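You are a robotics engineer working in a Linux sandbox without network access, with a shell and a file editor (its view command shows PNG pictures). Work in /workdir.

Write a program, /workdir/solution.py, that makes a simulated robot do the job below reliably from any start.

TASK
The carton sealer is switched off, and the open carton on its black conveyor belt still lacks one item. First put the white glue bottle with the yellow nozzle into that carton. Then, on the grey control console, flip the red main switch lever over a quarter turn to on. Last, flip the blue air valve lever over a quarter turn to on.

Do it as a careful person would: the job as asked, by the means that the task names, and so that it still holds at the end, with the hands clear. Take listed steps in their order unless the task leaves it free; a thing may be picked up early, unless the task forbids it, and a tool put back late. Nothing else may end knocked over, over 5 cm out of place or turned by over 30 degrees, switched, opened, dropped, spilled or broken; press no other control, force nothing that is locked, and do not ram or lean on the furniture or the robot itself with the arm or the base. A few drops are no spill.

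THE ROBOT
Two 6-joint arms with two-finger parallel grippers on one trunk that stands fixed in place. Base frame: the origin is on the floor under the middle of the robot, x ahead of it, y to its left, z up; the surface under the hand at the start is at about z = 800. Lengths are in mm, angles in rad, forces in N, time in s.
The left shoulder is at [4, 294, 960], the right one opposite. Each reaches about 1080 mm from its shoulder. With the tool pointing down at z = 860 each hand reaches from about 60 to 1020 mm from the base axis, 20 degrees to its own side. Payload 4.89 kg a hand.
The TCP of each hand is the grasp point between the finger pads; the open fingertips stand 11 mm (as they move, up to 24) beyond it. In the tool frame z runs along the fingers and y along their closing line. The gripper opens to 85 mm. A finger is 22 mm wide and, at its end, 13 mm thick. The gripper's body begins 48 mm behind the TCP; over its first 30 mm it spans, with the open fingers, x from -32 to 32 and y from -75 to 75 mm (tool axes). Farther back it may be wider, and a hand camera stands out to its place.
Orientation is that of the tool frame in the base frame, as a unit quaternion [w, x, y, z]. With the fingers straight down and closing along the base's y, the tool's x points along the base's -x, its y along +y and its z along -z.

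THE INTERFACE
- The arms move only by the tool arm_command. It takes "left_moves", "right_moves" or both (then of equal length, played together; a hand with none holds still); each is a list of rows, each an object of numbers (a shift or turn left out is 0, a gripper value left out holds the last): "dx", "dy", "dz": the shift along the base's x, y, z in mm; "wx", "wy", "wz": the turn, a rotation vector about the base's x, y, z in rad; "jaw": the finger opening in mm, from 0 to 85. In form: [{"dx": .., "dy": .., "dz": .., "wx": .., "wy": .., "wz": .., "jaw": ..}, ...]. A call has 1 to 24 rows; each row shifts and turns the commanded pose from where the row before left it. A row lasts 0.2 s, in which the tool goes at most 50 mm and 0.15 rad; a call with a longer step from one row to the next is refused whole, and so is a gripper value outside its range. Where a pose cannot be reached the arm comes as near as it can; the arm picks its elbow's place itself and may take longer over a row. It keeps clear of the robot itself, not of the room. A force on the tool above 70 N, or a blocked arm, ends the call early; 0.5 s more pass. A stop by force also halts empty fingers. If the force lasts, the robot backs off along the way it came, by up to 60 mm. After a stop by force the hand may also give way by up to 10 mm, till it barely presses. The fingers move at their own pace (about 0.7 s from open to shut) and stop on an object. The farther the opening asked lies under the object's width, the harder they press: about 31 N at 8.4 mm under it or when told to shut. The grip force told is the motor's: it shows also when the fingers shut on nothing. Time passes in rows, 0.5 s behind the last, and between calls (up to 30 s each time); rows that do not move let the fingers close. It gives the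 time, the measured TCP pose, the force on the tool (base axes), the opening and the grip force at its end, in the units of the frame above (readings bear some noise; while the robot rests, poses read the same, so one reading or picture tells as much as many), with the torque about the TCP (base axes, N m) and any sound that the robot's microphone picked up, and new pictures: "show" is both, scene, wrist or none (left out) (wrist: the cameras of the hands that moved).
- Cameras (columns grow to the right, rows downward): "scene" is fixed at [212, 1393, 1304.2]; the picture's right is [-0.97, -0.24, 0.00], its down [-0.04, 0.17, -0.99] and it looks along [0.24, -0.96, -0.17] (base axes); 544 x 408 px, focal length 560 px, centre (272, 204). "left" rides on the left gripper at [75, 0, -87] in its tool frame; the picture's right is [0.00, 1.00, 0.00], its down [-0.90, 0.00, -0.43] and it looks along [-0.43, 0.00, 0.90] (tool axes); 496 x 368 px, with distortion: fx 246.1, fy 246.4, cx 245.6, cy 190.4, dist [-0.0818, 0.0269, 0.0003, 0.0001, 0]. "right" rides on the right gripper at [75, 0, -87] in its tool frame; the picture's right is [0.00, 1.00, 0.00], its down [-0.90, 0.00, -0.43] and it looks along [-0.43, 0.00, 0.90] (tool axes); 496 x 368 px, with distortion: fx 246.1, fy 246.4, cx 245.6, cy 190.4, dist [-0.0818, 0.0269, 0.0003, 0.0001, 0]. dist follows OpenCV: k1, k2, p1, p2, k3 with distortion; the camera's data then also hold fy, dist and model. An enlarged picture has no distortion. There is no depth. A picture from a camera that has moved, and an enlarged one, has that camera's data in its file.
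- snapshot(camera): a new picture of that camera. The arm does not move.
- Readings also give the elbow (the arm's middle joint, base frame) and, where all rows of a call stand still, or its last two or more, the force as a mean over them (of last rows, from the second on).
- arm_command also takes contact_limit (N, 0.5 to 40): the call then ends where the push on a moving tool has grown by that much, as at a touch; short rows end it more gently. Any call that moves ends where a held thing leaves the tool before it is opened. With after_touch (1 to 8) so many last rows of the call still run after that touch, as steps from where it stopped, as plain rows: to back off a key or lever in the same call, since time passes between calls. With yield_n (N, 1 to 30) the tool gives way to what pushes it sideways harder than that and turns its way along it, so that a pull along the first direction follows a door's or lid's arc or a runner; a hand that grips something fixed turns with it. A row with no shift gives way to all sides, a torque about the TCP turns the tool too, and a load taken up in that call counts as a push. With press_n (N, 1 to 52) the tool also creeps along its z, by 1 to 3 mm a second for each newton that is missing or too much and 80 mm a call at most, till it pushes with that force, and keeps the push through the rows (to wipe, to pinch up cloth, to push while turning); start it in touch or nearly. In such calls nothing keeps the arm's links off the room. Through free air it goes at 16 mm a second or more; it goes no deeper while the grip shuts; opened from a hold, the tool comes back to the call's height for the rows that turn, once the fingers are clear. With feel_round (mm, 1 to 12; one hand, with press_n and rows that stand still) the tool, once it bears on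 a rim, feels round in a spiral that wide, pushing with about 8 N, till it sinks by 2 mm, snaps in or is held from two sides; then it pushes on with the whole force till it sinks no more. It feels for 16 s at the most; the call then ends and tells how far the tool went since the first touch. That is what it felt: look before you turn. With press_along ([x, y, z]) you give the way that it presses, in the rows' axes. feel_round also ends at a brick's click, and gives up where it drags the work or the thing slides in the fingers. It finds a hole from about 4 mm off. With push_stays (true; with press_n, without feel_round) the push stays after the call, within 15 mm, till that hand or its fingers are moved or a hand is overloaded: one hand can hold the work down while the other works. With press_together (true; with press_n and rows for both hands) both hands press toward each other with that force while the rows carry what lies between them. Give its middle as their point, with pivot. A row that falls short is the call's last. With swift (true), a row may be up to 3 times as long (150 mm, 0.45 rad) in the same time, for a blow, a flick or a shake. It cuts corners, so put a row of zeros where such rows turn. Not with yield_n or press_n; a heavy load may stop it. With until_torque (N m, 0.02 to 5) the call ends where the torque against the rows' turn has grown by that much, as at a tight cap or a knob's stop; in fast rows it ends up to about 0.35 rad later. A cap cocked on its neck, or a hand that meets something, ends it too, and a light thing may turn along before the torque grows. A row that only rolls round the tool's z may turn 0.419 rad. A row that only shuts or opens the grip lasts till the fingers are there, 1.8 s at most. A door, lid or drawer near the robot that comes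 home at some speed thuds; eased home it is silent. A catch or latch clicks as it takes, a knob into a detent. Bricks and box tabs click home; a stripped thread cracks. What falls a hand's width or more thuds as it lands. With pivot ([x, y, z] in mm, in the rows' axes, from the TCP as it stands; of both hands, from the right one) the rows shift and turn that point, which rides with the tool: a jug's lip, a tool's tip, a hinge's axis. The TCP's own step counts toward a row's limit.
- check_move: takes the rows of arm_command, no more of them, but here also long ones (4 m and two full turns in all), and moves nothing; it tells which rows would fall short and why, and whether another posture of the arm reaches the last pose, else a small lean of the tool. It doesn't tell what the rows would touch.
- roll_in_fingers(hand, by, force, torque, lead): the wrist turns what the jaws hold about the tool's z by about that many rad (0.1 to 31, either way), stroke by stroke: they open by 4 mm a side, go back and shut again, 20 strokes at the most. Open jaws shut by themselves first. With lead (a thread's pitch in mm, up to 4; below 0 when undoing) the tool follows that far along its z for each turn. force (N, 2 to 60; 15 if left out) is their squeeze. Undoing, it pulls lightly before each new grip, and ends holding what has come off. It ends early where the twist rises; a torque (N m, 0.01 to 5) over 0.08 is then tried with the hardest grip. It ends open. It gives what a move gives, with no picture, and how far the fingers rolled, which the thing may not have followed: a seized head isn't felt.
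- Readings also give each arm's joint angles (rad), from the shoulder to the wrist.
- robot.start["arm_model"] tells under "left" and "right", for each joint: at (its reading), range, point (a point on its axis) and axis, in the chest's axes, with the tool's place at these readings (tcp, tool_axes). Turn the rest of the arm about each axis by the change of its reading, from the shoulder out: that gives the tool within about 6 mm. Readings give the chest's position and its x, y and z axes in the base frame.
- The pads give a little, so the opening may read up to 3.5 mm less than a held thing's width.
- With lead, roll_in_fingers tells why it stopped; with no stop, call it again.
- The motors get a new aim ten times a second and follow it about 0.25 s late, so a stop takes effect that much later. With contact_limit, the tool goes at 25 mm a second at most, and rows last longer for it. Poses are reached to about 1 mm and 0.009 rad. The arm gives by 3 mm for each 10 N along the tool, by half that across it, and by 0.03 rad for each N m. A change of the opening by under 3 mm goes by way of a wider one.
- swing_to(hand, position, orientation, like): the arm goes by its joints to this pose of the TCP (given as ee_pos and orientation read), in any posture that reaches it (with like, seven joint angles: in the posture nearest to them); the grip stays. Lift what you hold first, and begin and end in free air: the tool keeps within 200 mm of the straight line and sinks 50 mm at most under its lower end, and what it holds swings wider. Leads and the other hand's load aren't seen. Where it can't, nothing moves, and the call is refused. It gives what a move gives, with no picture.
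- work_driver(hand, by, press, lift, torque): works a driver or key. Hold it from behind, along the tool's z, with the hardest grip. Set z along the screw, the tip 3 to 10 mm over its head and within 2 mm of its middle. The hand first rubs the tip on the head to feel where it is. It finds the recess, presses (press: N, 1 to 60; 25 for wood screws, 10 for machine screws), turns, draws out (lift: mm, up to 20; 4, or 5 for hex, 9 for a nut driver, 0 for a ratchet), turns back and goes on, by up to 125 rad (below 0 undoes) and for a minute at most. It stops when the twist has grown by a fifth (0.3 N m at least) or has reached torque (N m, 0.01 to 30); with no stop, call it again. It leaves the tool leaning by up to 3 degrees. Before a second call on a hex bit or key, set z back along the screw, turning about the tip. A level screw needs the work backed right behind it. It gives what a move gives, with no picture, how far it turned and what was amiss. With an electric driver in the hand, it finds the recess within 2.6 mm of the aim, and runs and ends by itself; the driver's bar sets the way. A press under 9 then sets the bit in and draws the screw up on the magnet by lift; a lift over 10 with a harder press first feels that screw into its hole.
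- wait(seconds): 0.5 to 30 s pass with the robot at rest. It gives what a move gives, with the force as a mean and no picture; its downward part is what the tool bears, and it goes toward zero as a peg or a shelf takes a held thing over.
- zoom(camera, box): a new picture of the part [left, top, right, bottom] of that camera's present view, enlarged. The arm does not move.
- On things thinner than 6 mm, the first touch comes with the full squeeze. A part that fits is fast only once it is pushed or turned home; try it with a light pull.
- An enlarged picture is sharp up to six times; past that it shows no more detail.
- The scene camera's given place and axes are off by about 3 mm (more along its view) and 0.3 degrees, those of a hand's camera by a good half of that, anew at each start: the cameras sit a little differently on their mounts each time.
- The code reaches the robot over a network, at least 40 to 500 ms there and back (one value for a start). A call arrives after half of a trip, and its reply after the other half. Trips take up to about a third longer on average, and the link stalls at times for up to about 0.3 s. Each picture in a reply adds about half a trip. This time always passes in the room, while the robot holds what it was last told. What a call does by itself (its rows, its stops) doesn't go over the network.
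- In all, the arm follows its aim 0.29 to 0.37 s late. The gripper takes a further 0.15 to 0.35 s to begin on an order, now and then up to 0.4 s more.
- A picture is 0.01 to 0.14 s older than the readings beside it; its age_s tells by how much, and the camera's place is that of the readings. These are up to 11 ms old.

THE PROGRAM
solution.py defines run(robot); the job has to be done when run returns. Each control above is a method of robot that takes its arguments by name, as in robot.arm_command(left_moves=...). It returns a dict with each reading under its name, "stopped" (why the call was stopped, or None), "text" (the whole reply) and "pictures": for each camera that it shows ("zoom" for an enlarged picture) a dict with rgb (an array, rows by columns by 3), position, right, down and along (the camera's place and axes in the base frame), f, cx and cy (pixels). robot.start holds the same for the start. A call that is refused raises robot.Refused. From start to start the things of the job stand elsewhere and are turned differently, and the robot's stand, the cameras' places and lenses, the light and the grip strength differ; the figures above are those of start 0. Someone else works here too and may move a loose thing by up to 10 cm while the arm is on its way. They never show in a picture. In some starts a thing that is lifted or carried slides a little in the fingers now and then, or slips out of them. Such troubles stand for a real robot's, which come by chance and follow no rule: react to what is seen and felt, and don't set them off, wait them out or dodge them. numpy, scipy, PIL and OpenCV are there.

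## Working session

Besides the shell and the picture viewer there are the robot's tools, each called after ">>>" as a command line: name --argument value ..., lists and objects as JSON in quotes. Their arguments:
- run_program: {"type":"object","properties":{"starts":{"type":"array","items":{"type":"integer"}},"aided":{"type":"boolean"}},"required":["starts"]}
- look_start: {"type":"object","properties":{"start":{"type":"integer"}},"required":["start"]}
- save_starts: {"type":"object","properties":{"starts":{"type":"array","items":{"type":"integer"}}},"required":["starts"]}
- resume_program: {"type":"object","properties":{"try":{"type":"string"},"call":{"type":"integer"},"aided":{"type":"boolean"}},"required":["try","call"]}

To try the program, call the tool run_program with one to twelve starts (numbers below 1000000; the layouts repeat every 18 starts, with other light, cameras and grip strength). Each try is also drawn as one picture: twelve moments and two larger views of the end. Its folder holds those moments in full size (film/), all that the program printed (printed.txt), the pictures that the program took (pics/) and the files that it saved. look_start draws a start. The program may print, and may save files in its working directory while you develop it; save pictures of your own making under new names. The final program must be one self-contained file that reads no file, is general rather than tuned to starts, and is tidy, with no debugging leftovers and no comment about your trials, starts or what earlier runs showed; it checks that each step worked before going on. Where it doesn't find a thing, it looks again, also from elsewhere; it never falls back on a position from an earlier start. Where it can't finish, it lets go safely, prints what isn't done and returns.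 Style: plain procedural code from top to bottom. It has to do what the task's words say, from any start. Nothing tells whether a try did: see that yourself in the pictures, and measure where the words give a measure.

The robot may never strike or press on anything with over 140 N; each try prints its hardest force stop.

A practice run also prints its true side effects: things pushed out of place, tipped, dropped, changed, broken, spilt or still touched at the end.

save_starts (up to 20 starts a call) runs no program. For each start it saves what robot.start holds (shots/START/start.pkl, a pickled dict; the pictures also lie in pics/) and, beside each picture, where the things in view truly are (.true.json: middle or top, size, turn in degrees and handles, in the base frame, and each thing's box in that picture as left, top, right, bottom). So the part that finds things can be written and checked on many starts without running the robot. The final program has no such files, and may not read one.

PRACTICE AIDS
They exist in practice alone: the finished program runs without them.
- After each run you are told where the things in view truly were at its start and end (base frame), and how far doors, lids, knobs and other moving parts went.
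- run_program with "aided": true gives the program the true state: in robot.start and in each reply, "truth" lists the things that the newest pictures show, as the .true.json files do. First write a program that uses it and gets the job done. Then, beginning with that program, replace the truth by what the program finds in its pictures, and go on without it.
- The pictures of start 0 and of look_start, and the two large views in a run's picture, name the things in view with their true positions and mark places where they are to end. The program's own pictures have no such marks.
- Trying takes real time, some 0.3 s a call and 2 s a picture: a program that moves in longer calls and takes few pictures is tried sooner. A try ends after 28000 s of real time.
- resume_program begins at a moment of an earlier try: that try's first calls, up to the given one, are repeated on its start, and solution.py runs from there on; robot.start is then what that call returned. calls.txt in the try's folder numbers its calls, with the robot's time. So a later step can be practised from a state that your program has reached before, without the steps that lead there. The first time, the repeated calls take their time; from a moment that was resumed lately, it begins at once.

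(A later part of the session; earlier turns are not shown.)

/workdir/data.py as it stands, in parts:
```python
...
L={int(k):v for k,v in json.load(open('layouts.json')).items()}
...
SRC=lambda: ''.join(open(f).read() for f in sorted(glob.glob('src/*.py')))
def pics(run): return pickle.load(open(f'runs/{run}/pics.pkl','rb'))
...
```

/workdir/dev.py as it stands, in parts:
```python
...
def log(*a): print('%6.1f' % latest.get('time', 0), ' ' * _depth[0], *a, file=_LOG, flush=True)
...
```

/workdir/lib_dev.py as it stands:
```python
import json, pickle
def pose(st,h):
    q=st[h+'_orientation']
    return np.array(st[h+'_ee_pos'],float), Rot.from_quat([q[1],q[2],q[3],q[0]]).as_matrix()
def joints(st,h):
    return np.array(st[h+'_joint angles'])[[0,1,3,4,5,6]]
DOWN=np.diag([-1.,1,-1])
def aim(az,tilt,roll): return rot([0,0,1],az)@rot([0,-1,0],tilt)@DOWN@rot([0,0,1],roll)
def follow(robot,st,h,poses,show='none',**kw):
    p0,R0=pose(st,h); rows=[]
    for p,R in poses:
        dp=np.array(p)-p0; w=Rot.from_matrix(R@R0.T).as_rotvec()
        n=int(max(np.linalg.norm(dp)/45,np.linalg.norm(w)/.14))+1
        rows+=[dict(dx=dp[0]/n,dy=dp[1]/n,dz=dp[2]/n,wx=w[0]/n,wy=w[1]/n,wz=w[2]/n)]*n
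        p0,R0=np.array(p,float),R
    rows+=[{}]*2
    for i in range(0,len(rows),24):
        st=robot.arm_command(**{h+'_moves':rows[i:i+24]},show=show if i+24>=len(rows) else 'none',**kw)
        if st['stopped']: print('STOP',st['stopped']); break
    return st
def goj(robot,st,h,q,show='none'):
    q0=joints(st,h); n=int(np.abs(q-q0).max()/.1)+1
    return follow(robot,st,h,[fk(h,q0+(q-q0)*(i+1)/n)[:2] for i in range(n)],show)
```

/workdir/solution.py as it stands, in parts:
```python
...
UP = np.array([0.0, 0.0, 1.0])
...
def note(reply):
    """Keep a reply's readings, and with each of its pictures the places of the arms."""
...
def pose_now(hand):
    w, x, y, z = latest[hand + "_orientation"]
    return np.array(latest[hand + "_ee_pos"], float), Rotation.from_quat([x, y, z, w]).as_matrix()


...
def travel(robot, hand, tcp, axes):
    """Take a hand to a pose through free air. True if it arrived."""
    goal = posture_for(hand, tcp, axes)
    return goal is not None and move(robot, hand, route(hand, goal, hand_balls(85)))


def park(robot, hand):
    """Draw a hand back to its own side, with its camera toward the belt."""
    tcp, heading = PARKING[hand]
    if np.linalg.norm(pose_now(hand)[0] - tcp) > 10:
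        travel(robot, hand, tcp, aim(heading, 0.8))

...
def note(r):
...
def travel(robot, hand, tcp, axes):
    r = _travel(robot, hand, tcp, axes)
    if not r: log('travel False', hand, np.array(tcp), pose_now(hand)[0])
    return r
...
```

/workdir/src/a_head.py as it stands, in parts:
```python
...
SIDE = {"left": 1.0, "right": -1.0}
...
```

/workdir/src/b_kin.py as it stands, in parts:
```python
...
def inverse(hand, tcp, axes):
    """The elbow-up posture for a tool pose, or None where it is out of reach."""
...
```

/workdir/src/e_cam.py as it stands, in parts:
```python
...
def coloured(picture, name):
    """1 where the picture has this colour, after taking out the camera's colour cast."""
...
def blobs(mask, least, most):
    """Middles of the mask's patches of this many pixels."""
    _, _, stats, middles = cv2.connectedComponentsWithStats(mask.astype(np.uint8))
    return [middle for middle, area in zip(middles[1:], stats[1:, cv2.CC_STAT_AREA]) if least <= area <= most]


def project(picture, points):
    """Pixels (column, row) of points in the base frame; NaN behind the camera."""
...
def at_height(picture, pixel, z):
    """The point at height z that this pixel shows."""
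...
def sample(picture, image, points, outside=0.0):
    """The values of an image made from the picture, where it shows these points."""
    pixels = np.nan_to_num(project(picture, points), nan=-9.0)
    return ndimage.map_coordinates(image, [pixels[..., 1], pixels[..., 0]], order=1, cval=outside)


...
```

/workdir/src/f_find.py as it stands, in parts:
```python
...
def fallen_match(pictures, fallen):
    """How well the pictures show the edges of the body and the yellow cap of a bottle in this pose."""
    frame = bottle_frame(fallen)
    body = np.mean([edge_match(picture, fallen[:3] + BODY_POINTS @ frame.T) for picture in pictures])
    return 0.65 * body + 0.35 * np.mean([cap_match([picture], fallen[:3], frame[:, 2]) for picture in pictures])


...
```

```bash
cd /workdir && cat src/g_job.py; cat dev.py data.py
```

```text
# ---------------------------------------------------------------- packing the bottle

LIFT = 330.0


def plan_grasp(hand, cap, release):
    """A pose for gripping the cap that lets the bottle hang upright in the release posture, or None."""
    options = []
    for spin in np.arange(0, 2 * np.pi, 0.1):
        axes = turn(UP, spin) @ tool_pose(hand, release)[1]
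        tcp = cap - CAP_ON_PADS * axes[:, 2]
        low, high = (inverse(hand, tcp + height * UP, axes) for height in (0, LIFT))
        if low is not None and high is not None and high[2] > 0.4:
            options.append((abs(low[5] - 0.8 * release[5]), tcp, axes))
    return min(options, key=lambda option: option[0])[1:] if options else None


def choose_hand(cap, releases):
    """The hand that reaches the bottle and can set it lowest into the carton, or None."""
    able = [hand for hand in SIDE if releases[hand] is not None and plan_grasp(hand, cap, releases[hand][0])]
    return min(able, key=lambda hand: releases[hand][1] + (15 if hand == "right" else 0), default=None)


def grip_cap(robot, hand, cap, release):
    """Go down on the cap, following it if it has been moved, and grip it. True if it is in the fingers."""
    tcp, axes = plan_grasp(hand, cap, release)
    set_jaw(robot, hand, 70)
    if not travel(robot, hand, tcp + 170 * UP, axes):
        return False
    for height in (170, 70, 70, 70, 70):
        move(robot, hand, [(tcp + height * UP, axes)])
        seen = spot_standing([look(robot, hand)], cap)
        if seen is None or plan_grasp(hand, seen, release) is None:
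            return False
        shift, cap = np.linalg.norm(seen - cap), seen
        tcp, axes = plan_grasp(hand, cap, release) if shift > 20 else (cap - CAP_ON_PADS * axes[:, 2], axes)
        if height == 70 and shift < 5:
            break
    move(robot, hand, [(tcp + 40 * UP, axes), (tcp, axes)], 10, contact_limit=5)
    if pose_now(hand)[0][2] < tcp[2] + 8:
        seen = spot_standing([look(robot, hand)], cap)
        if seen is not None and np.linalg.norm(seen - cap) < 6 and abs(set_jaw(robot, hand, 0) - CAP_WIDTH) < 5:
            return True
    set_jaw(robot, hand, 70)
    return False


def cap_in_hand(robot, hand, upright):
    """How far the cap sits from its place on the pads, along the bottle (upright is in tool axes); None if unseen."""
    picture = look(robot, hand)
    tcp, axes = pose_now(hand)

    def score(x):
        axis = axes @ turn([0, 1, 0], x[2]) @ upright
        return cap_match([picture], tcp + axes @ [0, x[1], CAP_ON_PADS] - x[0] * axis, axis)

    fit, agreement = climb(score, np.zeros(3), np.array([5, 2, 0.1]))
    return fit[0] if agreement > 0.5 else None


def carry(robot, hand, poses, step, upright, seat):
    """Carry the bottle through the poses. True if its cap then still sits in the fingers as it did."""
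    if not move(robot, hand, poses, step) or width_now(hand) < CAP_WIDTH - 5:
        return False
    now = cap_in_hand(robot, hand, upright)
    return now is not None and now - seat < 5


def put_back(robot, hand, tcp, axes, tool):
    """Stand whatever is still in the fingers where it was picked up, and let go."""
    if width_now(hand) > 3 and np.linalg.norm(pose_now(hand)[0][:2] - tcp[:2]) > 10:
        move(robot, hand, route(hand, inverse(hand, tcp + LIFT * UP, axes), tool), 30)
    if width_now(hand) > 3 and pose_now(hand)[0][2] > tcp[2] + 45:
        move(robot, hand, [(tcp + 45 * UP, axes)], 25)
    if width_now(hand) > 3:
        move(robot, hand, [(tcp - 2 * UP, axes)], 3, contact_limit=3)
    set_jaw(robot, hand, 70)


def bring_in(robot, hand, carton, release, watch):
    """Take the gripped bottle into the carton and let go. True if it is then seen in there."""
    tcp, axes = pose_now(hand)
    upright, cap = axes[2], np.array([0, 0, CAP_ON_PADS])
    foot = cap - CAP_HEIGHT * upright
    tool = np.vstack([hand_balls(CAP_WIDTH), bottle_balls(cap, foot)])
    postures = plan_way_out(hand, release, cap, foot, sum(obstacles.values(), []))[0]
    way = [tool_pose(hand, joints) for joints in postures]
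    seat = cap_in_hand(robot, hand, upright)
    lifted = seat is not None and all(carry(robot, hand, [(tcp + height * UP, axes)], step, upright, seat)
                                      for height, step in ((40, 12), (160, 30), (LIFT, 40)))
    over_carton = lifted and move(robot, hand, route(hand, postures[-1], tool)) and width_now(hand) > CAP_WIDTH - 5
    if not over_carton or carton_moved(robot, carton, watch):
        put_back(robot, hand, tcp, axes, tool)
        return False
    if move(robot, hand, way[-2:1:-1], 20):
        move(robot, hand, way[1::-1], 4, contact_limit=3)
    set_jaw(robot, hand, RELEASE_JAW)
    nearest = int(np.argmin([np.linalg.norm(pose[0] - pose_now(hand)[0]) for pose in way[:-1]]))
    move(robot, hand, way[nearest + 1:nearest + 4], 15)
    seen = shows_bottle_in(look(robot, hand), carton)
    move(robot, hand, way[nearest + 4:] or way[-1:], 25)
    return seen


def grip_body(robot, fallen, lean):
    """Grip the fallen bottle's body with the left hand, which leans over the nozzle by this angle.

    Returns the tool's roll and how far from the foot it grips, or None.
    """
    set_jaw(robot, "left", 85)
    for from_foot in (70, 35, 90):
        tcp = fallen[:3] - (CAP_HEIGHT - from_foot) * bottle_frame(fallen)[:, 2]
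        tcp[2] = max(tcp[2] + 6 * np.sin(lean), BENCH_Z + 27)
        for roll in (np.pi, 0):
            axes = aim(fallen[3] + np.pi, lean - fallen[4], roll)
            above = tcp - 150 * axes[:, 2]
            if posture_for("left", tcp, axes) is not None and travel(robot, "left", above, axes):
                move(robot, "left", [(tcp - 100 * axes[:, 2], axes)])
                if move(robot, "left", [(tcp, axes)], 5, contact_limit=4) and 35 < set_jaw(robot, "left", 0) < 72:
                    return roll, from_foot
                set_jaw(robot, "left", 85)
                move(robot, "left", [(above, axes)], 20)
                break
    return None


def set_down(robot, tcp, axes):
    """Lower what the left hand holds till it rests, at most to this pose; let go and draw back."""
    if width_now("left") > 3 and move(robot, "left", [(tcp + 35 * UP, axes)], 25):
        move(robot, "left", [(tcp, axes)], 3, contact_limit=4)
    set_jaw(robot, "left", 85)
    tcp, axes = pose_now("left")
    move(robot, "left", [(tcp - 130 * axes[:, 2], axes)], 20)


def right_bottle(robot, fallen, spot):
    """One step toward standing the fallen bottle up: lay it along the bare strip, or raise it if it lies there."""
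    heading, lean = -np.pi / 2, 0.7
    if np.linalg.norm(fallen[:2] - spot + [0, 70]) < 70 and np.cos(fallen[3] - heading) > 0.9:
        grip = grip_body(robot, fallen, lean)
        if grip is not None:
            tcp, axes = pose_now("left")
            upright = aim(fallen[3] + np.pi, lean - np.pi / 2, grip[0])
            high = np.array([*tcp[:2], BENCH_Z + grip[1] + 45])
            move(robot, "left", [(high, axes), (high, upright)], 25)
            set_down(robot, high - 52 * UP, upright)
    else:
        grip = grip_body(robot, fallen, fallen[4])
        if grip is not None:
            axes = aim(heading + np.pi, fallen[4], grip[0])
            tcp = np.array([spot[0], spot[1] + 70 - grip[1], BENCH_Z + 22])
            if rise_to(robot, "left", 1010):
                travel(robot, "left", tcp + 190 * UP, axes)
            set_down(robot, tcp, axes)
    rise_to(robot, "left", 1120)


def pack_bottle(robot, spot):
    """Get the bottle into the carton, beginning afresh after any mishap. True once it is seen in there."""
    carton, watch = None, {}
    for _ in range(14):
        park(robot, "right")
        cap, fallen = find_bottle(robot)
        if fallen is not None:
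            right_bottle(robot, fallen, spot)
            continue
        if cap is None:
            return carton is not None and shows_bottle_in(look_into(robot, carton), carton)
        if carton is None or carton_moved(robot, carton, {"scene": watch["scene"]}):
            carton = find_carton(robot)
            if carton is None:
                return False
            watch = {"scene": look(robot, "scene")}
            obstacles["carton"] = carton_panels(carton)
            releases = {hand: plan_release(hand, carton, sum(obstacles.values(), [])) for hand in SIDE}
        hand = choose_hand(cap, releases)
        if hand is None:
            return False
        idle = "right" if hand == "left" else "left"
        park(robot, idle)
        watch = {"scene": watch["scene"], idle: look(robot, idle)}
        if grip_cap(robot, hand, cap, releases[hand][0]) and bring_in(robot, hand, carton, releases[hand][0], watch):
            return True
        rise_to(robot, hand, 1120)
    return False


# ---------------------------------------------------------------- turning the levers

def turn_on(robot, colour, lever):
    """Turn a lever a quarter turn clockwise. True if it is then seen to stand so."""
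    off = lever[2] % np.pi
    set_jaw(robot, "right", 36)
    fits = []
    for heading in (off - np.pi, off):  # from opposite sides, so that the camera's own offset cancels
        travel(robot, "right", [*lever[:2], 975], aim(heading))
        fit = measure_lever([look(robot, "right")], colour, lever)[0]
        fits.append([*fit[:2], off + (fit[2] - off + np.pi / 2) % np.pi - np.pi / 2])
    lever = np.mean(fits, axis=0)
    off = lever[2]
    on, heading = off - np.pi / 2, off
    for _ in range(3):
        above, grip = np.array([*lever[:2], 975]), np.array([*lever[:2], LEVER_GRIP])
        move(robot, "right", [(grip + 30 * UP, aim(heading))])
        if move(robot, "right", [(grip, aim(heading))], 8, contact_limit=8) and abs(set_jaw(robot, "right", 0) - 12) < 5:
            move(robot, "right", [(grip, aim(on + 0.2))], 25)
            play(robot, "right", [{"wz": -0.02}] * 16, until_torque=0.4)
        set_jaw(robot, "right", 36)
        rise_to(robot, "right", LEVER_GRIP + 40)
        move(robot, "right", [(above, aim(on))])
        now, score = measure_lever([look(robot, "right")], colour, lever)
        heading = on + (now[2] - on + 0.5) % np.pi - 0.5
        if score > 0.7 and abs(heading - on) < 0.1:
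            return True
    return False


def run(robot):
    note(robot.start)
    obstacles.clear()
    undone = ["the glue bottle is not in the carton", "the main switch is not on", "the air valve is not on"]
    levers = find_levers(robot)
    if levers is not None:
        corner = levers["red"][:2] + GUARD_CORNER
        obstacles["guard"] = [([corner[0] + 500, corner[1] - 500, 1300], np.eye(3), [500, 500, 700])]
        if pack_bottle(robot, levers["red"][:2] + BARE_BENCH):
            undone.pop(0)
            park(robot, "left")
            for colour in ("red", "blue"):
                if not turn_on(robot, colour, levers[colour]):
                    break
                undone.pop(0)
    for hand in SIDE:
        rise_to(robot, hand, 1120)
        park(robot, hand)
    print("Not done: " + "; ".join(undone) + "." if undone else "Done.")


# ================= dev only
import pickle, time, functools
np.set_printoptions(precision=2, suppress=True, linewidth=200)
_LOG = open('log.txt', 'w'); _depth = [0]; _T = {}; _pics = []
def _s(v):
    if isinstance(v, dict): return '<pic>' if 'rgb' in v else '{' + ','.join('%s:%s' % (k, _s(x)) for k, x in v.items()) + '}'
    if isinstance(v, (list, tuple)): return '[%d]' % len(v) if len(v) > 6 else '(' + ','.join(_s(x) for x in v) + ')'
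    if isinstance(v, np.ndarray): return str(v) if v.size < 8 else '<arr>'
    if isinstance(v, (float, np.floating)): return '%.2f' % v
    return str(v) if isinstance(v, (str, int, bool, np.bool_, type(None))) else ''
def log(*a): print('%6.1f' % latest.get('time', 0), ' ' * _depth[0], *a, file=_LOG, flush=True)
def _wrap(name, args=False):
    f = globals()[name]
    def g(*a, **k):
        _depth[0] += 1; t = time.process_time()
        try: r = f(*a, **k)
        finally: _depth[0] -= 1
        t = time.process_time() - t
        log(name, _s([x for x in a if isinstance(x, str)]) if args else '', '->', _s(r), '(%.1fs)' % t if t > 1 else ''); return r
    globals()[name] = g
for _n in 'spot_carton measure_carton find_carton carton_moved shows_bottle_in spot_standing spot_fallen measure_fallen confirm_fallen grip_body right_bottle measure_lever_ find_bottle spot_levers choose_hand grip_cap cap_in_hand put_back bring_in stand_up pack_bottle'.split():
    if _n in globals(): _wrap(_n)
for _n in 'plan_release turn_on'.split(): _wrap(_n, True)
_note = note
def note(r):
    _note(r)
    if r.get('stopped'): log('STOP', r['stopped'][:70], latest['left_ee_pos'], latest['right_ee_pos'])
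    if r.get('heard'): log('HEARD', r['heard'])
    for h in SIDE:
        F = np.linalg.norm(latest[h + '_wrist_force'])
        if F > 12: log('FORCE', h, latest[h + '_wrist_force'], latest[h + '_wrist_torque'])
        w = latest[h + '_width']
        if abs(w - _T.get(h, w)) > 1.5: log('width', h, w, 'z', latest[h + '_ee_pos'][2])
        _T[h] = w
    for c, p in r.get('pictures', {}).items():
        _pics.append(dict({k: v for k, v in p.items()}, cam=c, time=latest['time'], pose={h: pose_now(h) for h in SIDE}))
    for t in r.get('truth', []):
        n = t['name']; t.setdefault('centre', t.get('top'))
        if n in ('craft glue bottle', 'open carton') or 'flap of the open' in n or n in ('main switch', 'air valve'):
            key = n + (str(t['centre'][1] > 560)[0] if n == 'open carton' else '')
            v = np.array([*t['centre'], t.get('yaw', t.get('now', 0)), t.get('tilt', 0)], float)
            if n == 'open carton': v[2] = 0
            held = n.startswith('craft') and any(latest[h + '_width'] < 33 and np.linalg.norm(v[:3] - latest[h + '_ee_pos']) < 150 for h in SIDE)
            if held:
                h = min(SIDE, key=lambda h: latest[h + '_width']); p, R = pose_now(h); key += ' in hand'; v = R.T @ (v[:3] - p)
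            if key not in _T and 'flap' in n: _T[key] = v
            if key not in _T or np.abs(v - _T[key]).max() > 2.1: log('TRUTH', key, v); _T[key] = v
    return r
_run = run
def run(robot):
    try: _run(robot)
    finally: pickle.dump(_pics, open('pics.pkl', 'wb'))

_travel = travel
def travel(robot, hand, tcp, axes):
    r = _travel(robot, hand, tcp, axes)
    if not r: log('travel False', hand, np.array(tcp), pose_now(hand)[0])
    return r
_route = route
def route(hand, goal, tool):
    r = _route(hand, goal, tool)
    qs = [q for q in (inverse(hand, *p) for p in r) if q is not None]
    for k, b in obstacles.items():
        c = clearances(hand, np.array(qs), tool, b).min()
        if c < 25: log('NEAR', k, hand, '%.0f' % c, r[-1][0])
    return r
import pickle,glob,json,numpy as np,cv2
L={int(k):v for k,v in json.load(open('layouts.json')).items()}
def load(s): return {v['tag']:v for v in pickle.load(open(glob.glob(f'runs/00[56]_start{s}/out.pkl')[0],'rb'))}
def runpic(f):
    p=json.load(open(f[:-4]+'.json')); p={k:(np.array(v) if isinstance(v,list) else v) for k,v in p.items()}; p['rgb']=cv2.imread(f)[...,::-1].copy(); return p
SRC=lambda: ''.join(open(f).read() for f in sorted(glob.glob('src/*.py')))
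def pics(run): return pickle.load(open(f'runs/{run}/pics.pkl','rb'))
def draw(im,p,parts,col=(0,255,0),K=1,o=(0,0),project=None):
    for part in parts:
        px=(project(p,part)-o+.5)*K-.5
        if np.isfinite(px).all(): cv2.polylines(im,[cv2.convexHull((px*16).astype(np.int32))],True,col,1,cv2.LINE_AA,4)
```

```bash
cd /workdir && ls runs/013_start9 runs/013_start9/film | head -40; python3 - <<'E'
import re
for s in (9,):
    n=0
    for l in open(f'runs/013_start{s}/log.txt'):
        if re.search('spot_standing|width|cap_in_hand',l): continue
        print(re.sub(r' +',' ',l.rstrip()).replace('TRUTH ','T:').replace('craft glue ','')[:120]); n+=1
        if n>85: break
E
```

```text
runs/013_start9:
calls.txt
film
film.png
log.txt
pics
pics.pkl
printed.txt
solution.py

runs/013_start9/film:
00_0s.png
01_43s.png
02_68s.png
03_113s.png
04_180s.png
05_226s.png
06_328s.png
07_414s.png
08_591s.png
09_833s.png
10_934s.png
11_1056s.png
 0.0 T:bottle [299. 274. 887. -8. 0.]
 0.0 T:main switch [590. -70. 872. 0. 0.]
 0.0 T:air valve [ 590. -150. 872. 0. 0.]
 2.2 spot_levers -> {red:[593.71 -69.32 1.3 ],blue:[ 590.96 -151.47 1.59]}
 17.6 find_bottle -> ([297.69 273.79 941. ],None)
 22.2 spot_carton -> [942.25 56.42 1.02]
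 29.4 T:open cartonF [ 933. 55. 0. -122. 0.]
 29.4 measure_carton -> ([933.88 54.47 4.16],0.82) (1.6s)
 29.4 find_carton -> [933.88 54.47 4.16] (2.7s)
 29.4 plan_release (left) -> ([0.32 1.14 0.2 1.36 1.53 2.26],20.30) (1.4s)
 29.4 plan_release (right) -> ([ 0.35 1.14 0.2 1.4 1.61 -2.9 ],25.24) (1.3s)
 29.4 choose_hand -> left
 56.4 T:bottle in hand [-7.22 1.14 61.26]
 56.4 grip_cap -> True
 63.6 DEV DROP
 65.5 HEARD thud
 65.5 T:bottle [258. 349. 821. 80. 90.]
 70.0 put_back -> None
 70.0 bring_in -> False
 82.1 measure_fallen -> ([447.43 8.95 832.82 1.52 -0.16 1.37],0.39) (1.1s)
 82.1 measure_fallen -> ([535.77 150.04 853.42 1.66 0.05 -0.45],0.43) (1.1s)
 82.1 spot_fallen -> [535.77 150.04 853.42 1.66 0.05 -0.45] (4.7s)
 95.8 measure_fallen -> ([535.7 147.1 852.93 1.63 0.12 2.99],0.40) (1.8s)
 95.8 confirm_fallen -> None (1.9s)
 101.5 measure_fallen -> ([534.73 27.64 823.49 4.82 0.09 1.77],0.40) (1.2s)
 101.5 measure_fallen -> ([532.4 157.23 860.07 1.64 0.04 2.52],0.41) (1.2s)
 101.5 spot_fallen -> None (7.5s)
 112.7 measure_fallen -> ([534.71 32.78 820.03 4.76 0.22 -1.37],0.40) (1.8s)
 112.7 measure_fallen -> ([539.07 159.33 821.24 1.47 0.08 1.4 ],0.39) (1.8s)
 112.7 spot_fallen -> None (10.3s)
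 126.2 measure_fallen -> ([ 503.91 -287.17 860.2 4.79 0.11 0.05],0.37) (2.1s)
 126.2 measure_fallen -> ([537.6 30.29 824.35 0.07 0.06 2.04],0.35) (1.6s)
 126.2 spot_fallen -> None (8.7s)
 138.6 measure_fallen -> ([205.28 356.12 824.7 2.98 0.02 0.07],0.65) (1.7s)
 138.6 measure_fallen -> ([ 506.46 -294.2 853.76 1.47 -0.01 0.27],0.39) (1.9s)
 138.6 spot_fallen -> [205.28 356.12 824.7 2.98 0.02 0.07] (6.5s)
 138.6 travel False left [ 184.62 458.1 1073.87] [ 260. 150.4 1298.7]
 154.2 measure_fallen -> ([204.65 356.67 827.85 2.96 0.04 0.11],0.62) (2.7s)
 154.2 confirm_fallen -> [204.65 356.67 827.85 2.96 0.04 0.11] (2.9s)
 154.2 find_bottle -> (None,[204.65 356.67 827.85 2.96 0.04 0.11]) (43.3s)
 166.2 travel False left [308.88 337.87 977. ] [ 293.4 334.4 1010.3]
 167.9 travel False left [308.88 337.87 977. ] [ 208. 315.4 1025.4]
 167.9 grip_body -> None
 169.7 right_bottle -> None
 179.4 measure_fallen -> ([444.83 9.67 839.62 1.54 -0.12 1.24],0.39) (1.8s)
 179.4 measure_fallen -> ([538.61 32.85 818.26 4.87 0.13 -0.28],0.42) (1.5s)
 179.4 spot_fallen -> None (7.0s)
 189.7 measure_fallen -> ([533.54 29.29 825.08 4.82 0.29 -1.54],0.40) (1.0s)
 189.7 measure_fallen -> ([439.58 21.02 854.01 1.53 -0.13 1.51],0.36) (1.1s)
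 189.7 spot_fallen -> None (6.4s)
 199.8 measure_fallen -> ([534.03 29.32 821.18 4.76 0.09 1.86],0.39) (1.1s)
 199.8 measure_fallen -> ([539.67 152.42 816.61 1.52 0.19 1.24],0.39) (1.2s)
 199.8 spot_fallen -> None (8.3s)
 211.2 measure_fallen -> ([538.28 29.1 822.65 0.09 0.01 1.7 ],0.36)
 211.2 measure_fallen -> ([ 496.01 -409.01 851.08 4.74 -0.11 -0.29],0.45) (1.1s)
 211.2 spot_fallen -> [ 496.01 -409.01 851.08 4.74 -0.11 -0.29] (5.2s)
 219.8 travel False left [ 504.77 -359.32 1106.53] [ 425. -254.3 1105.6]
 219.8 travel False left [ 424.77 -469.32 1106.53] [ 425. -254.3 1105.6]
 219.8 confirm_fallen -> None
 225.4 measure_fallen -> ([206.22 356.62 824.42 2.98 0.03 -0. ],0.65) (1.6s)
 225.4 measure_fallen -> ([ 510.12 -426.58 827.81 4.7 0.02 3.04],0.43) (1.7s)
 225.4 spot_fallen -> [206.22 356.62 824.42 2.98 0.03 -0. ] (8.1s)
 225.4 travel False left [ 185.57 458.68 1073.16] [ 257.1 154. 1298.7]
 242.6 measure_fallen -> ([204.95 356.26 827.31 2.97 0.03 -0.08],0.64) (1.4s)
 242.6 confirm_fallen -> [204.95 356.26 827.31 2.97 0.03 -0.08] (1.6s)
 242.6 find_bottle -> (None,[204.95 356.26 827.31 2.97 0.03 -0.08]) (37.8s)
 252.6 travel False left [309.31 337.88 977. ] [ 295. 333.8 1009.9]
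 254.2 travel False left [309.31 337.88 977. ] [ 208.1 316.4 1023.7]
 254.2 grip_body -> None
 255.9 right_bottle -> None
 265.7 measure_fallen -> ([448.99 6.08 830.22 1.6 -0.02 1.3 ],0.38) (1.6s)
 265.7 measure_fallen -> ([538.94 29.52 818.71 4.87 0.11 -0.73],0.41) (1.2s)
 265.7 spot_fallen -> None (6.4s)
 275.3 measure_fallen -> ([532.07 31.63 830.99 4.82 0.31 -1.48],0.42) (1.2s)
 275.3 measure_fallen -> ([440.53 16.35 849.25 1.54 -0.16 1.31],0.36) (1.0s)
 275.3 spot_fallen -> None (6.0s)
 285.1 measure_fallen -> ([533.06 33.03 827.24 4.74 0.21 1.81],0.39)
 285.1 measure_fallen -> ([539.19 159.8 821.28 1.48 0.16 1.3 ],0.40)
 285.1 spot_fallen -> None (5.3s)
 293.4 measure_fallen -> ([537.95 29.59 823.4 0.08 0.01 1.7 ],0.36)
 293.4 measure_fallen -> ([ 512.43 -294.09 849.38 3.32 -0.05 3.08],0.32)
 293.4 spot_fallen -> None (4.0s)
 301.2 measure_fallen -> ([204.92 356.81 823.64 2.98 0.02 0.04],0.65) (1.0s)
 301.2 measure_fallen -> ([ 511.67 -299.96 845.38 1.45 -0.05 0.04],0.40) (1.0s)
 301.2 spot_fallen -> [204.92 356.81 823.64 2.98 0.02 0.04] (4.5s)
 301.2 travel False left [ 184.27 458.86 1072.77] [ 258.7 145.8 1300.5]
```

```bash
cd /workdir && python3 - <<'E'
import re
for s in (13,5):
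    n=0; print('=====',s)
    for l in open(f'runs/013_start{s}/log.txt'):
        if re.search('spot_standing|width|cap_in_hand|measure_fallen|spot_fallen -> None|plan_rel|carton',l): continue
        print(re.sub(r' +',' ',l.rstrip()).replace('TRUTH ','T:').replace('craft glue ','')[:110]); n+=1
        if n>60: break
E
```

```text
===== 13
 0.0 T:bottle [384. 449. 887. 19. 0.]
 0.0 T:main switch [590. -20. 872. 0. 0.]
 0.0 T:air valve [ 590. -100. 872. 0. 0.]
 2.3 spot_levers -> {red:[591.04 -18.2 1.38],blue:[588.85 -99.93 1.57]}
 17.8 find_bottle -> ([387.33 449.11 941. ],None)
 31.1 choose_hand -> left
 60.2 T:bottle in hand [-14.21 1.5 64.3 ]
 60.2 grip_cap -> True
 66.3 DEV DROP
 68.1 HEARD thud
 68.1 T:bottle [376. 470. 889. 17. 6.]
 70.3 T:bottle [373. 462. 888. 17. 0.]
 72.3 put_back -> None
 72.3 bring_in -> False
 83.3 find_bottle -> ([376.23 461.72 941. ],None)
 83.3 choose_hand -> left
 97.0 grip_cap -> True
 105.2 DEV DROP
 106.8 HEARD thud
 106.8 T:bottle [305. 318. 821. -39. 90.]
 111.1 put_back -> None
 111.1 bring_in -> False
 121.7 spot_fallen -> [276.89 274.59 822.91 4.04 -0.03 -0.24] (3.6s)
 136.4 confirm_fallen -> [277.24 275.18 822.71 4.04 -0. -0.06] (4.8s)
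 136.4 find_bottle -> (None,[277.24 275.18 822.71 4.04 -0. -0.06]) (8.8s)
 145.9 travel False left [321.29 330.87 977. ] [ 74.6 283.5 1057.4]
 148.0 travel False left [321.29 330.87 977. ] [ 74.6 283.3 1057.5]
 149.1 travel False left [343. 358.32 977. ] [ 74.6 283.3 1057.5]
 150.2 travel False left [343. 358.32 977. ] [ 74.6 283.3 1057.5]
 151.3 travel False left [308.88 315.18 977. ] [ 74.6 283.3 1057.5]
 153.4 travel False left [308.88 315.18 977. ] [ 74.6 283.3 1057.5]
 153.4 grip_body -> None
 154.9 right_bottle -> None
 165.1 spot_fallen -> [277.08 274.37 825.11 4.05 -0.01 -0.13] (2.4s)
 178.1 confirm_fallen -> [275.19 275.62 823.45 4.04 0.01 0.09] (2.9s)
 178.1 find_bottle -> (None,[275.19 275.62 823.45 4.04 0.01 0.09]) (5.7s)
 185.3 travel False left [319.44 331.14 977. ] [ 73.2 282.6 1056.3]
 187.4 travel False left [319.44 331.14 977. ] [ 73.1 282.2 1056.4]
 188.5 travel False left [341.26 358.5 977. ] [ 73.1 282.2 1056.4]
 189.6 travel False left [341.26 358.5 977. ] [ 73.1 282.2 1056.4]
 190.7 travel False left [306.98 315.5 977. ] [ 73.1 282.2 1056.4]
 192.9 travel False left [306.98 315.5 977. ] [ 73.1 282.2 1056.4]
 192.9 grip_body -> None
 194.3 right_bottle -> None
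 204.3 spot_fallen -> [277.1 274.7 821.93 4.04 -0.04 -0.24] (2.5s)
 217.3 confirm_fallen -> [276.51 275.23 823.43 4.05 -0.01 -0.06] (2.7s)
 217.3 find_bottle -> (None,[276.51 275.23 823.43 4.05 -0.01 -0.06]) (5.5s)
 224.4 travel False left [320.41 331.04 977. ] [ 72.5 281.7 1057.3]
 226.6 travel False left [320.41 331.04 977. ] [ 72.6 281.8 1057.3]
 227.7 travel False left [342.05 358.54 977. ] [ 72.6 281.8 1057.3]
 228.8 travel False left [342.05 358.54 977. ] [ 72.6 281.8 1057.3]
 229.9 travel False left [308.04 315.32 977. ] [ 72.6 281.8 1057.3]
 232.1 travel False left [308.04 315.32 977. ] [ 72.6 281.8 1057.3]
 232.1 grip_body -> None
 233.5 right_bottle -> None
 243.4 spot_fallen -> [277.29 274.65 826.54 4.04 0.01 -0.09] (2.9s)
 256.9 confirm_fallen -> [277.83 276.21 825.3 4.04 0.04 -0. ] (2.0s)
 256.9 find_bottle -> (None,[277.83 276.21 825.3 4.04 0.04 -0. ]) (5.3s)
 263.3 travel False left [321.81 331.88 977. ] [ 72.6 282.9 1058.4]
 265.4 travel False left [321.81 331.88 977. ] [ 72.6 282.6 1058.5]
 266.5 travel False left [343.49 359.33 977. ] [ 72.6 282.6 1058.5]
===== 5
 0.0 T:bottle [381. 25. 887. -23. 0.]
 0.0 T:main switch [640. -20. 872. 0. 0.]
 0.0 T:air valve [ 640. -100. 872. 0. 0.]
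 1.8 spot_levers -> {red:[640.8 -16.28 1.45],blue:[638.22 -98.4 1.56]}
 16.5 find_bottle -> ([382.61 24.36 941. ],None)
 28.0 choose_hand -> left
 49.7 T:bottle in hand [-17.35 1.68 61.5 ]
 49.7 grip_cap -> True
 56.1 DEV DROP
 58.0 HEARD thud
 58.0 T:bottle [312. 158. 821. 43. 90.]
 62.0 put_back -> None
 62.0 bring_in -> False
 70.9 spot_fallen -> [279.73 194.58 816.11 2.33 -0.06 2.84] (4.2s)
 84.3 confirm_fallen -> [277.56 194.8 819.54 2.33 -0.03 -0.12] (2.0s)
 84.3 find_bottle -> (None,[277.56 194.8 819.54 2.33 -0.03 -0.12]) (6.5s)
 105.3 grip_body -> (3.14,70)
 107.6 T:bottle [ 311. 158. 1003. 43. 90.]
 113.4 T:bottle [ 319. 64. 1095. -142. 90.]
 115.3 T:bottle [ 386. -18. 1006. 180. 89.]
 117.6 T:bottle [385. -18. 850. 180. 89.]
 120.6 STOP stopped in row 12 (left hand): the force on the tool changed by as muc [385.5, 4.5, 828.2] [400.9,
 120.6 T:bottle [385. -17. 822. 179. 90.]
 126.9 right_bottle -> None
 135.6 spot_fallen -> [389.51 -74.67 816.3 4.69 0. 0.57] (5.2s)
 151.1 confirm_fallen -> [388.2 -70.3 819.08 4.69 0.02 0.04] (2.7s)
 151.1 find_bottle -> (None,[388.2 -70.3 819.08 4.69 0.02 0.04]) (8.3s)
 170.7 T:bottle [388. -18. 821. 178. 90.]
 170.7 grip_body -> (3.14,70)
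 175.2 T:bottle [388. -6. 934. 179. 2.]
 176.3 T:bottle [387. -5. 917. 179. 1.]
 179.5 STOP stopped in row 12 (left hand): the force on the tool changed by as muc [389.1, 0.9, 869.4] [401.0,
 179.5 T:bottle [388. -6. 888. 179. 2.]
 185.7 right_bottle -> None
 195.1 find_bottle -> ([391.29 -4.08 941. ],None)
 195.1 choose_hand -> left
 213.2 grip_cap -> True
 221.8 DEV DROP
 223.7 HEARD thud
 223.7 T:bottle [341. 238. 828. 129. 90.]
 225.8 T:bottle [347. 229. 821. 129. 90.]
 227.9 put_back -> None
 227.9 bring_in -> False
 236.2 spot_fallen -> [389.68 261.73 824.25 0.69 0.03 0.07] (5.6s)
 251.0 confirm_fallen -> [387.96 260.22 821.3 0.69 0.03 -0.14] (3.4s)
 251.0 find_bottle -> (None,[387.96 260.22 821.3 0.69 0.03 -0.14]) (9.4s)
 268.2 grip_body -> (3.14,70)
 270.5 T:bottle [ 349. 227. 1003. 129. 90.]
 276.3 T:bottle [ 344. 68. 1075. 25. 92.]
 278.4 T:bottle [ 386. -16. 1006. 0. 92.]
 280.7 T:bottle [386. -15. 850. 0. 92.]
 283.9 STOP stopped in row 12 (left hand): the force on the tool changed by as muc [386.3, 3.3, 828.0] [401.0,
 283.9 T:bottle [386. -17. 821. 0. 92.]
 289.9 right_bottle -> None
 298.6 spot_fallen -> [388.37 -70.63 819.65 4.71 -0.02 0.18] (6.6s)
 315.4 confirm_fallen -> [386.96 -68.96 819.93 4.7 0.02 0.07] (1.7s)
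 315.4 find_bottle -> (None,[386.96 -68.96 819.93 4.7 0.02 0.07]) (8.7s)
 334.4 grip_body -> (3.14,70)
 339.0 T:bottle [387. -5. 933. 2. 1.]
 340.1 T:bottle [386. -4. 916. 1. 1.]
 343.3 STOP stopped in row 12 (left hand): the force on the tool changed by as muc [386.6, 1.9, 869.8] [401.0,
```

View /workdir/runs/013_start9/film/05_226s.png

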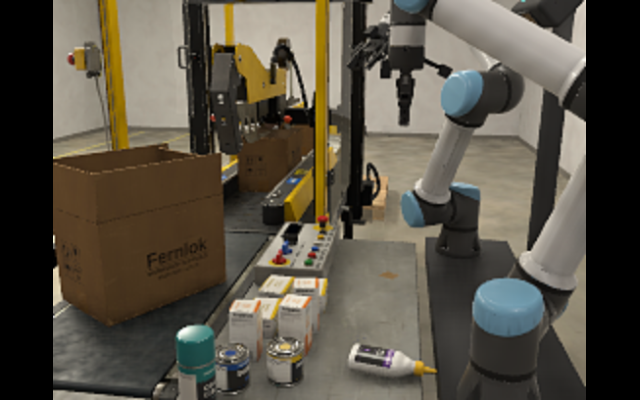

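```bash
cd /workdir && awk '{ if ($0 ~ /16[0-9]\.[0-9]/) print }' runs/013_start9/calls.txt | cut -c1-260 | head -8; head -3 runs/013_start9/calls.txt | cut -c1-200; grep -rn "check_move" body.py body_lever.py lib_dev.py | head; cat > v.py <<'E'
from data import *
exec(SRC())
np.set_printoptions(precision=2,suppress=True)
for tcp,h in (([308.9,337.9,977],2.96),([308.9,337.9,827],2.96),([293.4,334.4,1010.3],2.96),([321,331,977],4.04),([321,331,827],4.04),([184.6,458,1073],-np.pi),([349,227,977],.69),([260,150,1300],-np.pi)):
    print(tcp,[ (hand,roll,inverse(hand,np.array(tcp,float),aim(h+np.pi,0,roll))) for hand in SIDE for roll in (0,)])
for k,v in L.items():
    print(k, v if k==0 else '', end=' ')
E
python3 v.py | cut -c1-1500
```

```text
58 162.5 s arm_command
59 166.2 s arm_command
60 167.9 s arm_command
61 169.7 s arm_command
1 2.2 s arm_command
2 2.6 s snapshot
3 8.7 s arm_command
[308.9, 337.9, 977] [('left', 0, array([-0.22, -0.66,  2.43,  1.77,  1.57, -0.4 ])), ('right', 0, array([1.08, 0.77, 0.91, 1.69, 1.57, 1.27]))]
[308.9, 337.9, 827] [('left', 0, array([-0.22, -0.32,  2.74,  2.42,  1.57, -0.4 ])), ('right', 0, array([1.08, 0.88, 1.11, 1.99, 1.57, 1.27]))]
[293.4, 334.4, 1010.3] [('left', 0, array([-0.22, -0.72,  2.36,  1.64,  1.57, -0.4 ])), ('right', 0, array([1.1 , 0.74, 0.88, 1.63, 1.57, 1.28]))]
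[321, 331, 977] [('left', 0, array([-0.18, -0.6 ,  2.41,  1.81,  1.57,  0.72])), ('right', 0, array([1.07, 0.77, 0.93, 1.69, 1.57, 0.17]))]
[321, 331, 827] [('left', 0, array([-0.18, -0.26,  2.71,  2.45,  1.57,  0.72])), ('right', 0, array([1.07, 0.88, 1.12, 2.  , 1.57, 0.17]))]
[184.6, 458, 1073] [('left', 0, None), ('right', 0, None)]
[349, 227, 977] [('left', 0, array([ 0.19, -0.35,  2.29,  1.94,  1.57, -2.26])), ('right', 0, array([ 0.96,  0.54,  1.3 ,  1.84,  1.57, -2.87]))]
[260, 150, 1300] [('left', 0, array([ 0.52, -0.34,  1.43,  1.09,  1.57,  0.52])), ('right', 0, array([1.01, 0.34, 0.75, 1.09, 1.57, 1.01]))]
0 {'carton': [906.0, 157.0, 130.0], 'bottle': [429.0, 354.0, 78.0], 'main': [590.0, -70.0]} 1  2  3  4  5  6  7  8  9  10  11  12  13  14  15  16  17  
```

```bash
cd /workdir && cat > v.py <<'E'
from data import *
exec(SRC())
P=[p for p in pics('013_start9') if 70<p['time']<140]
print([(p['time'],p['cam'],np.round(p['position'])) for p in P])
ims=[p['rgb'][...,::-1].copy() for p in P[:6]]
for im,p in zip(ims,P):
    c=project(p,np.array([205,356,824.])); 
    if np.isfinite(c).all(): cv2.circle(im,tuple(int(v) for v in c),22,(0,0,255),1)
cv2.imwrite('view/a.png',np.vstack([np.hstack(ims[:3]),np.hstack(ims[3:6])]))
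E
python3 v.py
```

```text
[(76.6, 'left', array([ 254.,   99., 1386.])), (82.1, 'left', array([ 256.,  399., 1387.])), (90.8, 'left', array([ 395.,  210., 1189.])), (93.4, 'left', array([ 476.,  102., 1189.])), (95.8, 'left', array([ 394.,   -9., 1188.])), (101.5, 'left', array([ 406.,  302., 1386.])), (112.7, 'left', array([ 403.,   29., 1389.])), (126.2, 'left', array([ 226.,  -79., 1388.])), (138.6, 'left', array([ 185.,  150., 1386.]))]
```

View /workdir/view/a.png

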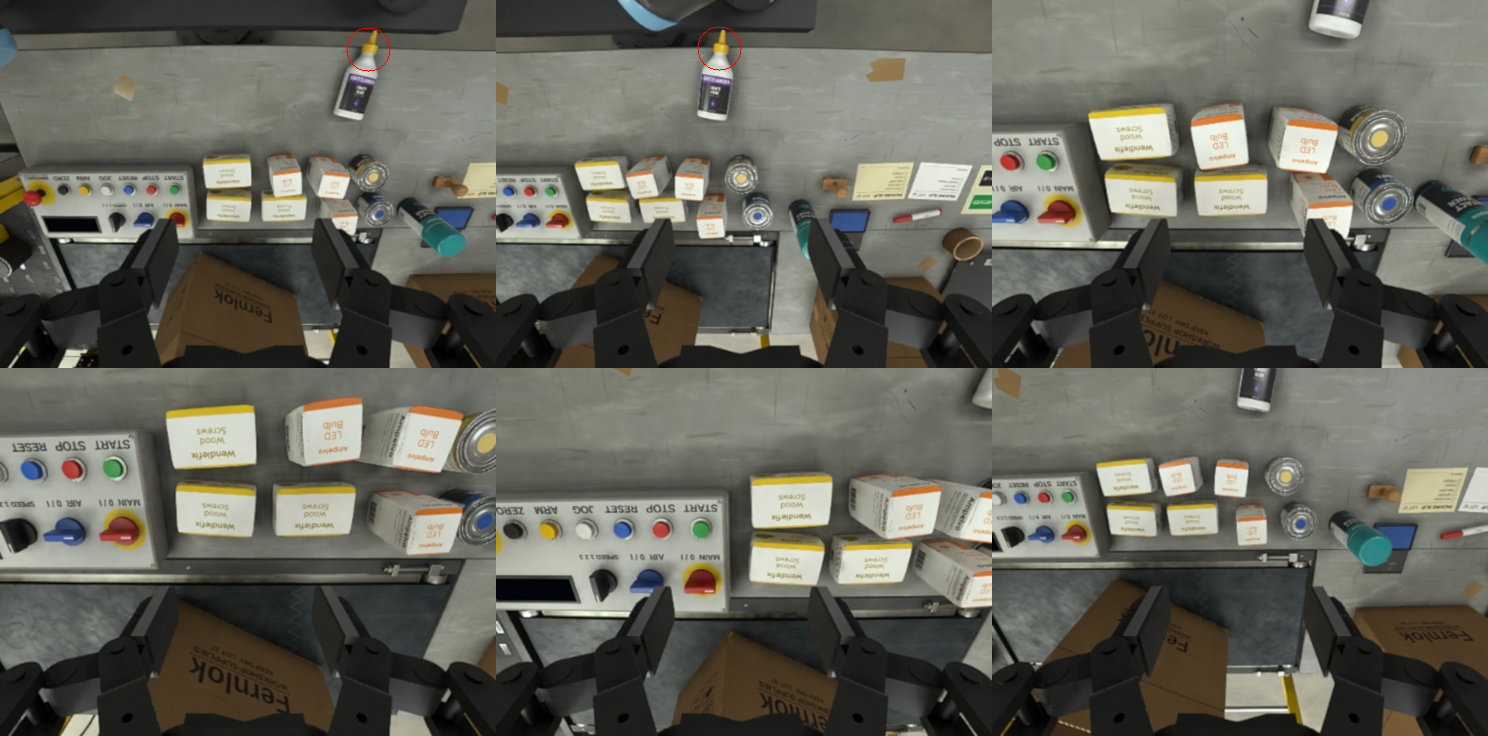

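```bash
cd /workdir && cat > v.py <<'E'
from data import *
exec(SRC())
np.set_printoptions(precision=2,suppress=True)
P=[p for p in pics('013_start9') if 70<p['time']<140]
pictures=P[:2]
first, second = (cv2.blur(coloured(picture, "yellow"), (7, 7)) for picture in pictures[-2:])
for pixel in blobs((second > 0.7) & (second >= cv2.dilate(second, np.ones((7, 7)))), 1, 60):
    line = np.linspace(*(at_height(pictures[-1], pixel, z) for z in (820, 950)), 27)
    yellow = np.minimum(sample(pictures[-2], first, line), 0.8) - 1e-3 * np.arange(27)
    print(pixel, line[yellow.argmax()], yellow.max())
print(fallen_match(pictures,np.array([205,356,824,2.98,0,0])))
c=project(P[1],np.array([205,356,824.])).astype(int); print(c)
print(P[1]['hsv'][c[1]-8:c[1]+8:2,c[0]-6:c[0]+8:2,0].round()); print(second[c[1]-8:c[1]+8:2,c[0]-6:c[0]+8:2])
E
python3 v.py
```

```text
[ 89.5 163.5] [448.94  15.68 825.  ] 0.7450477948188782
[ 99.8 163.2] [439.86  58.39 850.  ] 0.7484952630996704
[110.5 162.5] [448.61  67.42 820.  ] 0.7551020383834839
[245. 178.] [470.42 400.05 870.  ] 0.7754090929031372
[100.07 195.14] [538.73  17.41 820.  ] 0.800000011920929
[122.67 197.17] [480.92 148.94 945.  ] 0.7488126516342163
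[148.5 200. ] [534.6  162.03 855.  ] 0.7072857313156128
[167.5 199. ] [511.02 224.32 895.  ] 0.6354565477371216
[268.12 341.12] [1149.24  486.32  820.  ] 0.0
0.5902800600404846
[223  48]
[[40. 46. 45. 44. 45. 44. 43.]
 [43. 45. 45. 44. 44. 43. 43.]
 [45. 45. 46. 45. 45. 44. 44.]
 [45. 46. 46. 46. 45. 45. 45.]
 [44. 45. 46. 46. 45. 45. 45.]
 [43. 44. 45. 45. 45. 44. 44.]
 [42. 40. 43. 43. 42. 42. 43.]
 [35. 19. 20. 29. 26. 32. 37.]]
[[0.16 0.39 0.65 0.86 1.   1.   0.71]
 [0.35 0.61 0.82 0.94 1.   1.   0.78]
 [0.55 0.84 0.96 1.   1.   1.   0.86]
 [0.63 0.92 1.   1.   1.   1.   0.94]
 [0.63 0.92 1.   1.   1.   1.   1.  ]
 [0.43 0.63 0.71 0.76 0.82 0.9  0.94]
 [0.24 0.37 0.43 0.47 0.53 0.61 0.65]
 [0.08 0.12 0.14 0.18 0.24 0.33 0.37]]
```

```bash
cd /workdir && cat > exp.py <<'E'

def run(robot):
    note(robot.start)
    first=True
    for hand in ('left','right'):
        idle='right' if hand=='left' else 'left'
        park(robot,idle)
        travel(robot,hand,[420,200,1100],aim(0))
        p,R=pose_now(hand)
        for x in (230,270,310,350,400):
            out=[]
            for y in (100,200,280,350,420,500,600):
                a=np.array([x,y,1030.]); r=''
                for h in (0,np.pi/2,-np.pi/2):
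                    d=a-p
                    rep=robot.check_move(**{hand+'_moves':[dict(dx=0,dy=float(d[1]),dz=0,wz=h),dict(dx=float(d[0]),dz=float(d[2])),dict(dz=-203)]})
                    if first: print({k:v for k,v in rep.items()}); first=False
                    t=rep['text']
                    bad='short' in t and 'none' not in t.lower()[:40]
                    r+='x' if bad else '.'
                    if bad and h==0 and y in(350,): print('   ',x,y,t[:300])
                q=inverse(hand,a-203*UP,aim(0))
                out.append(r+('(%.2f)'%q[2] if q is not None else '(none)'))
            print(hand,x,*out)
E
cat src/*.py exp.py > solution.py
```

```text
(no output)
```

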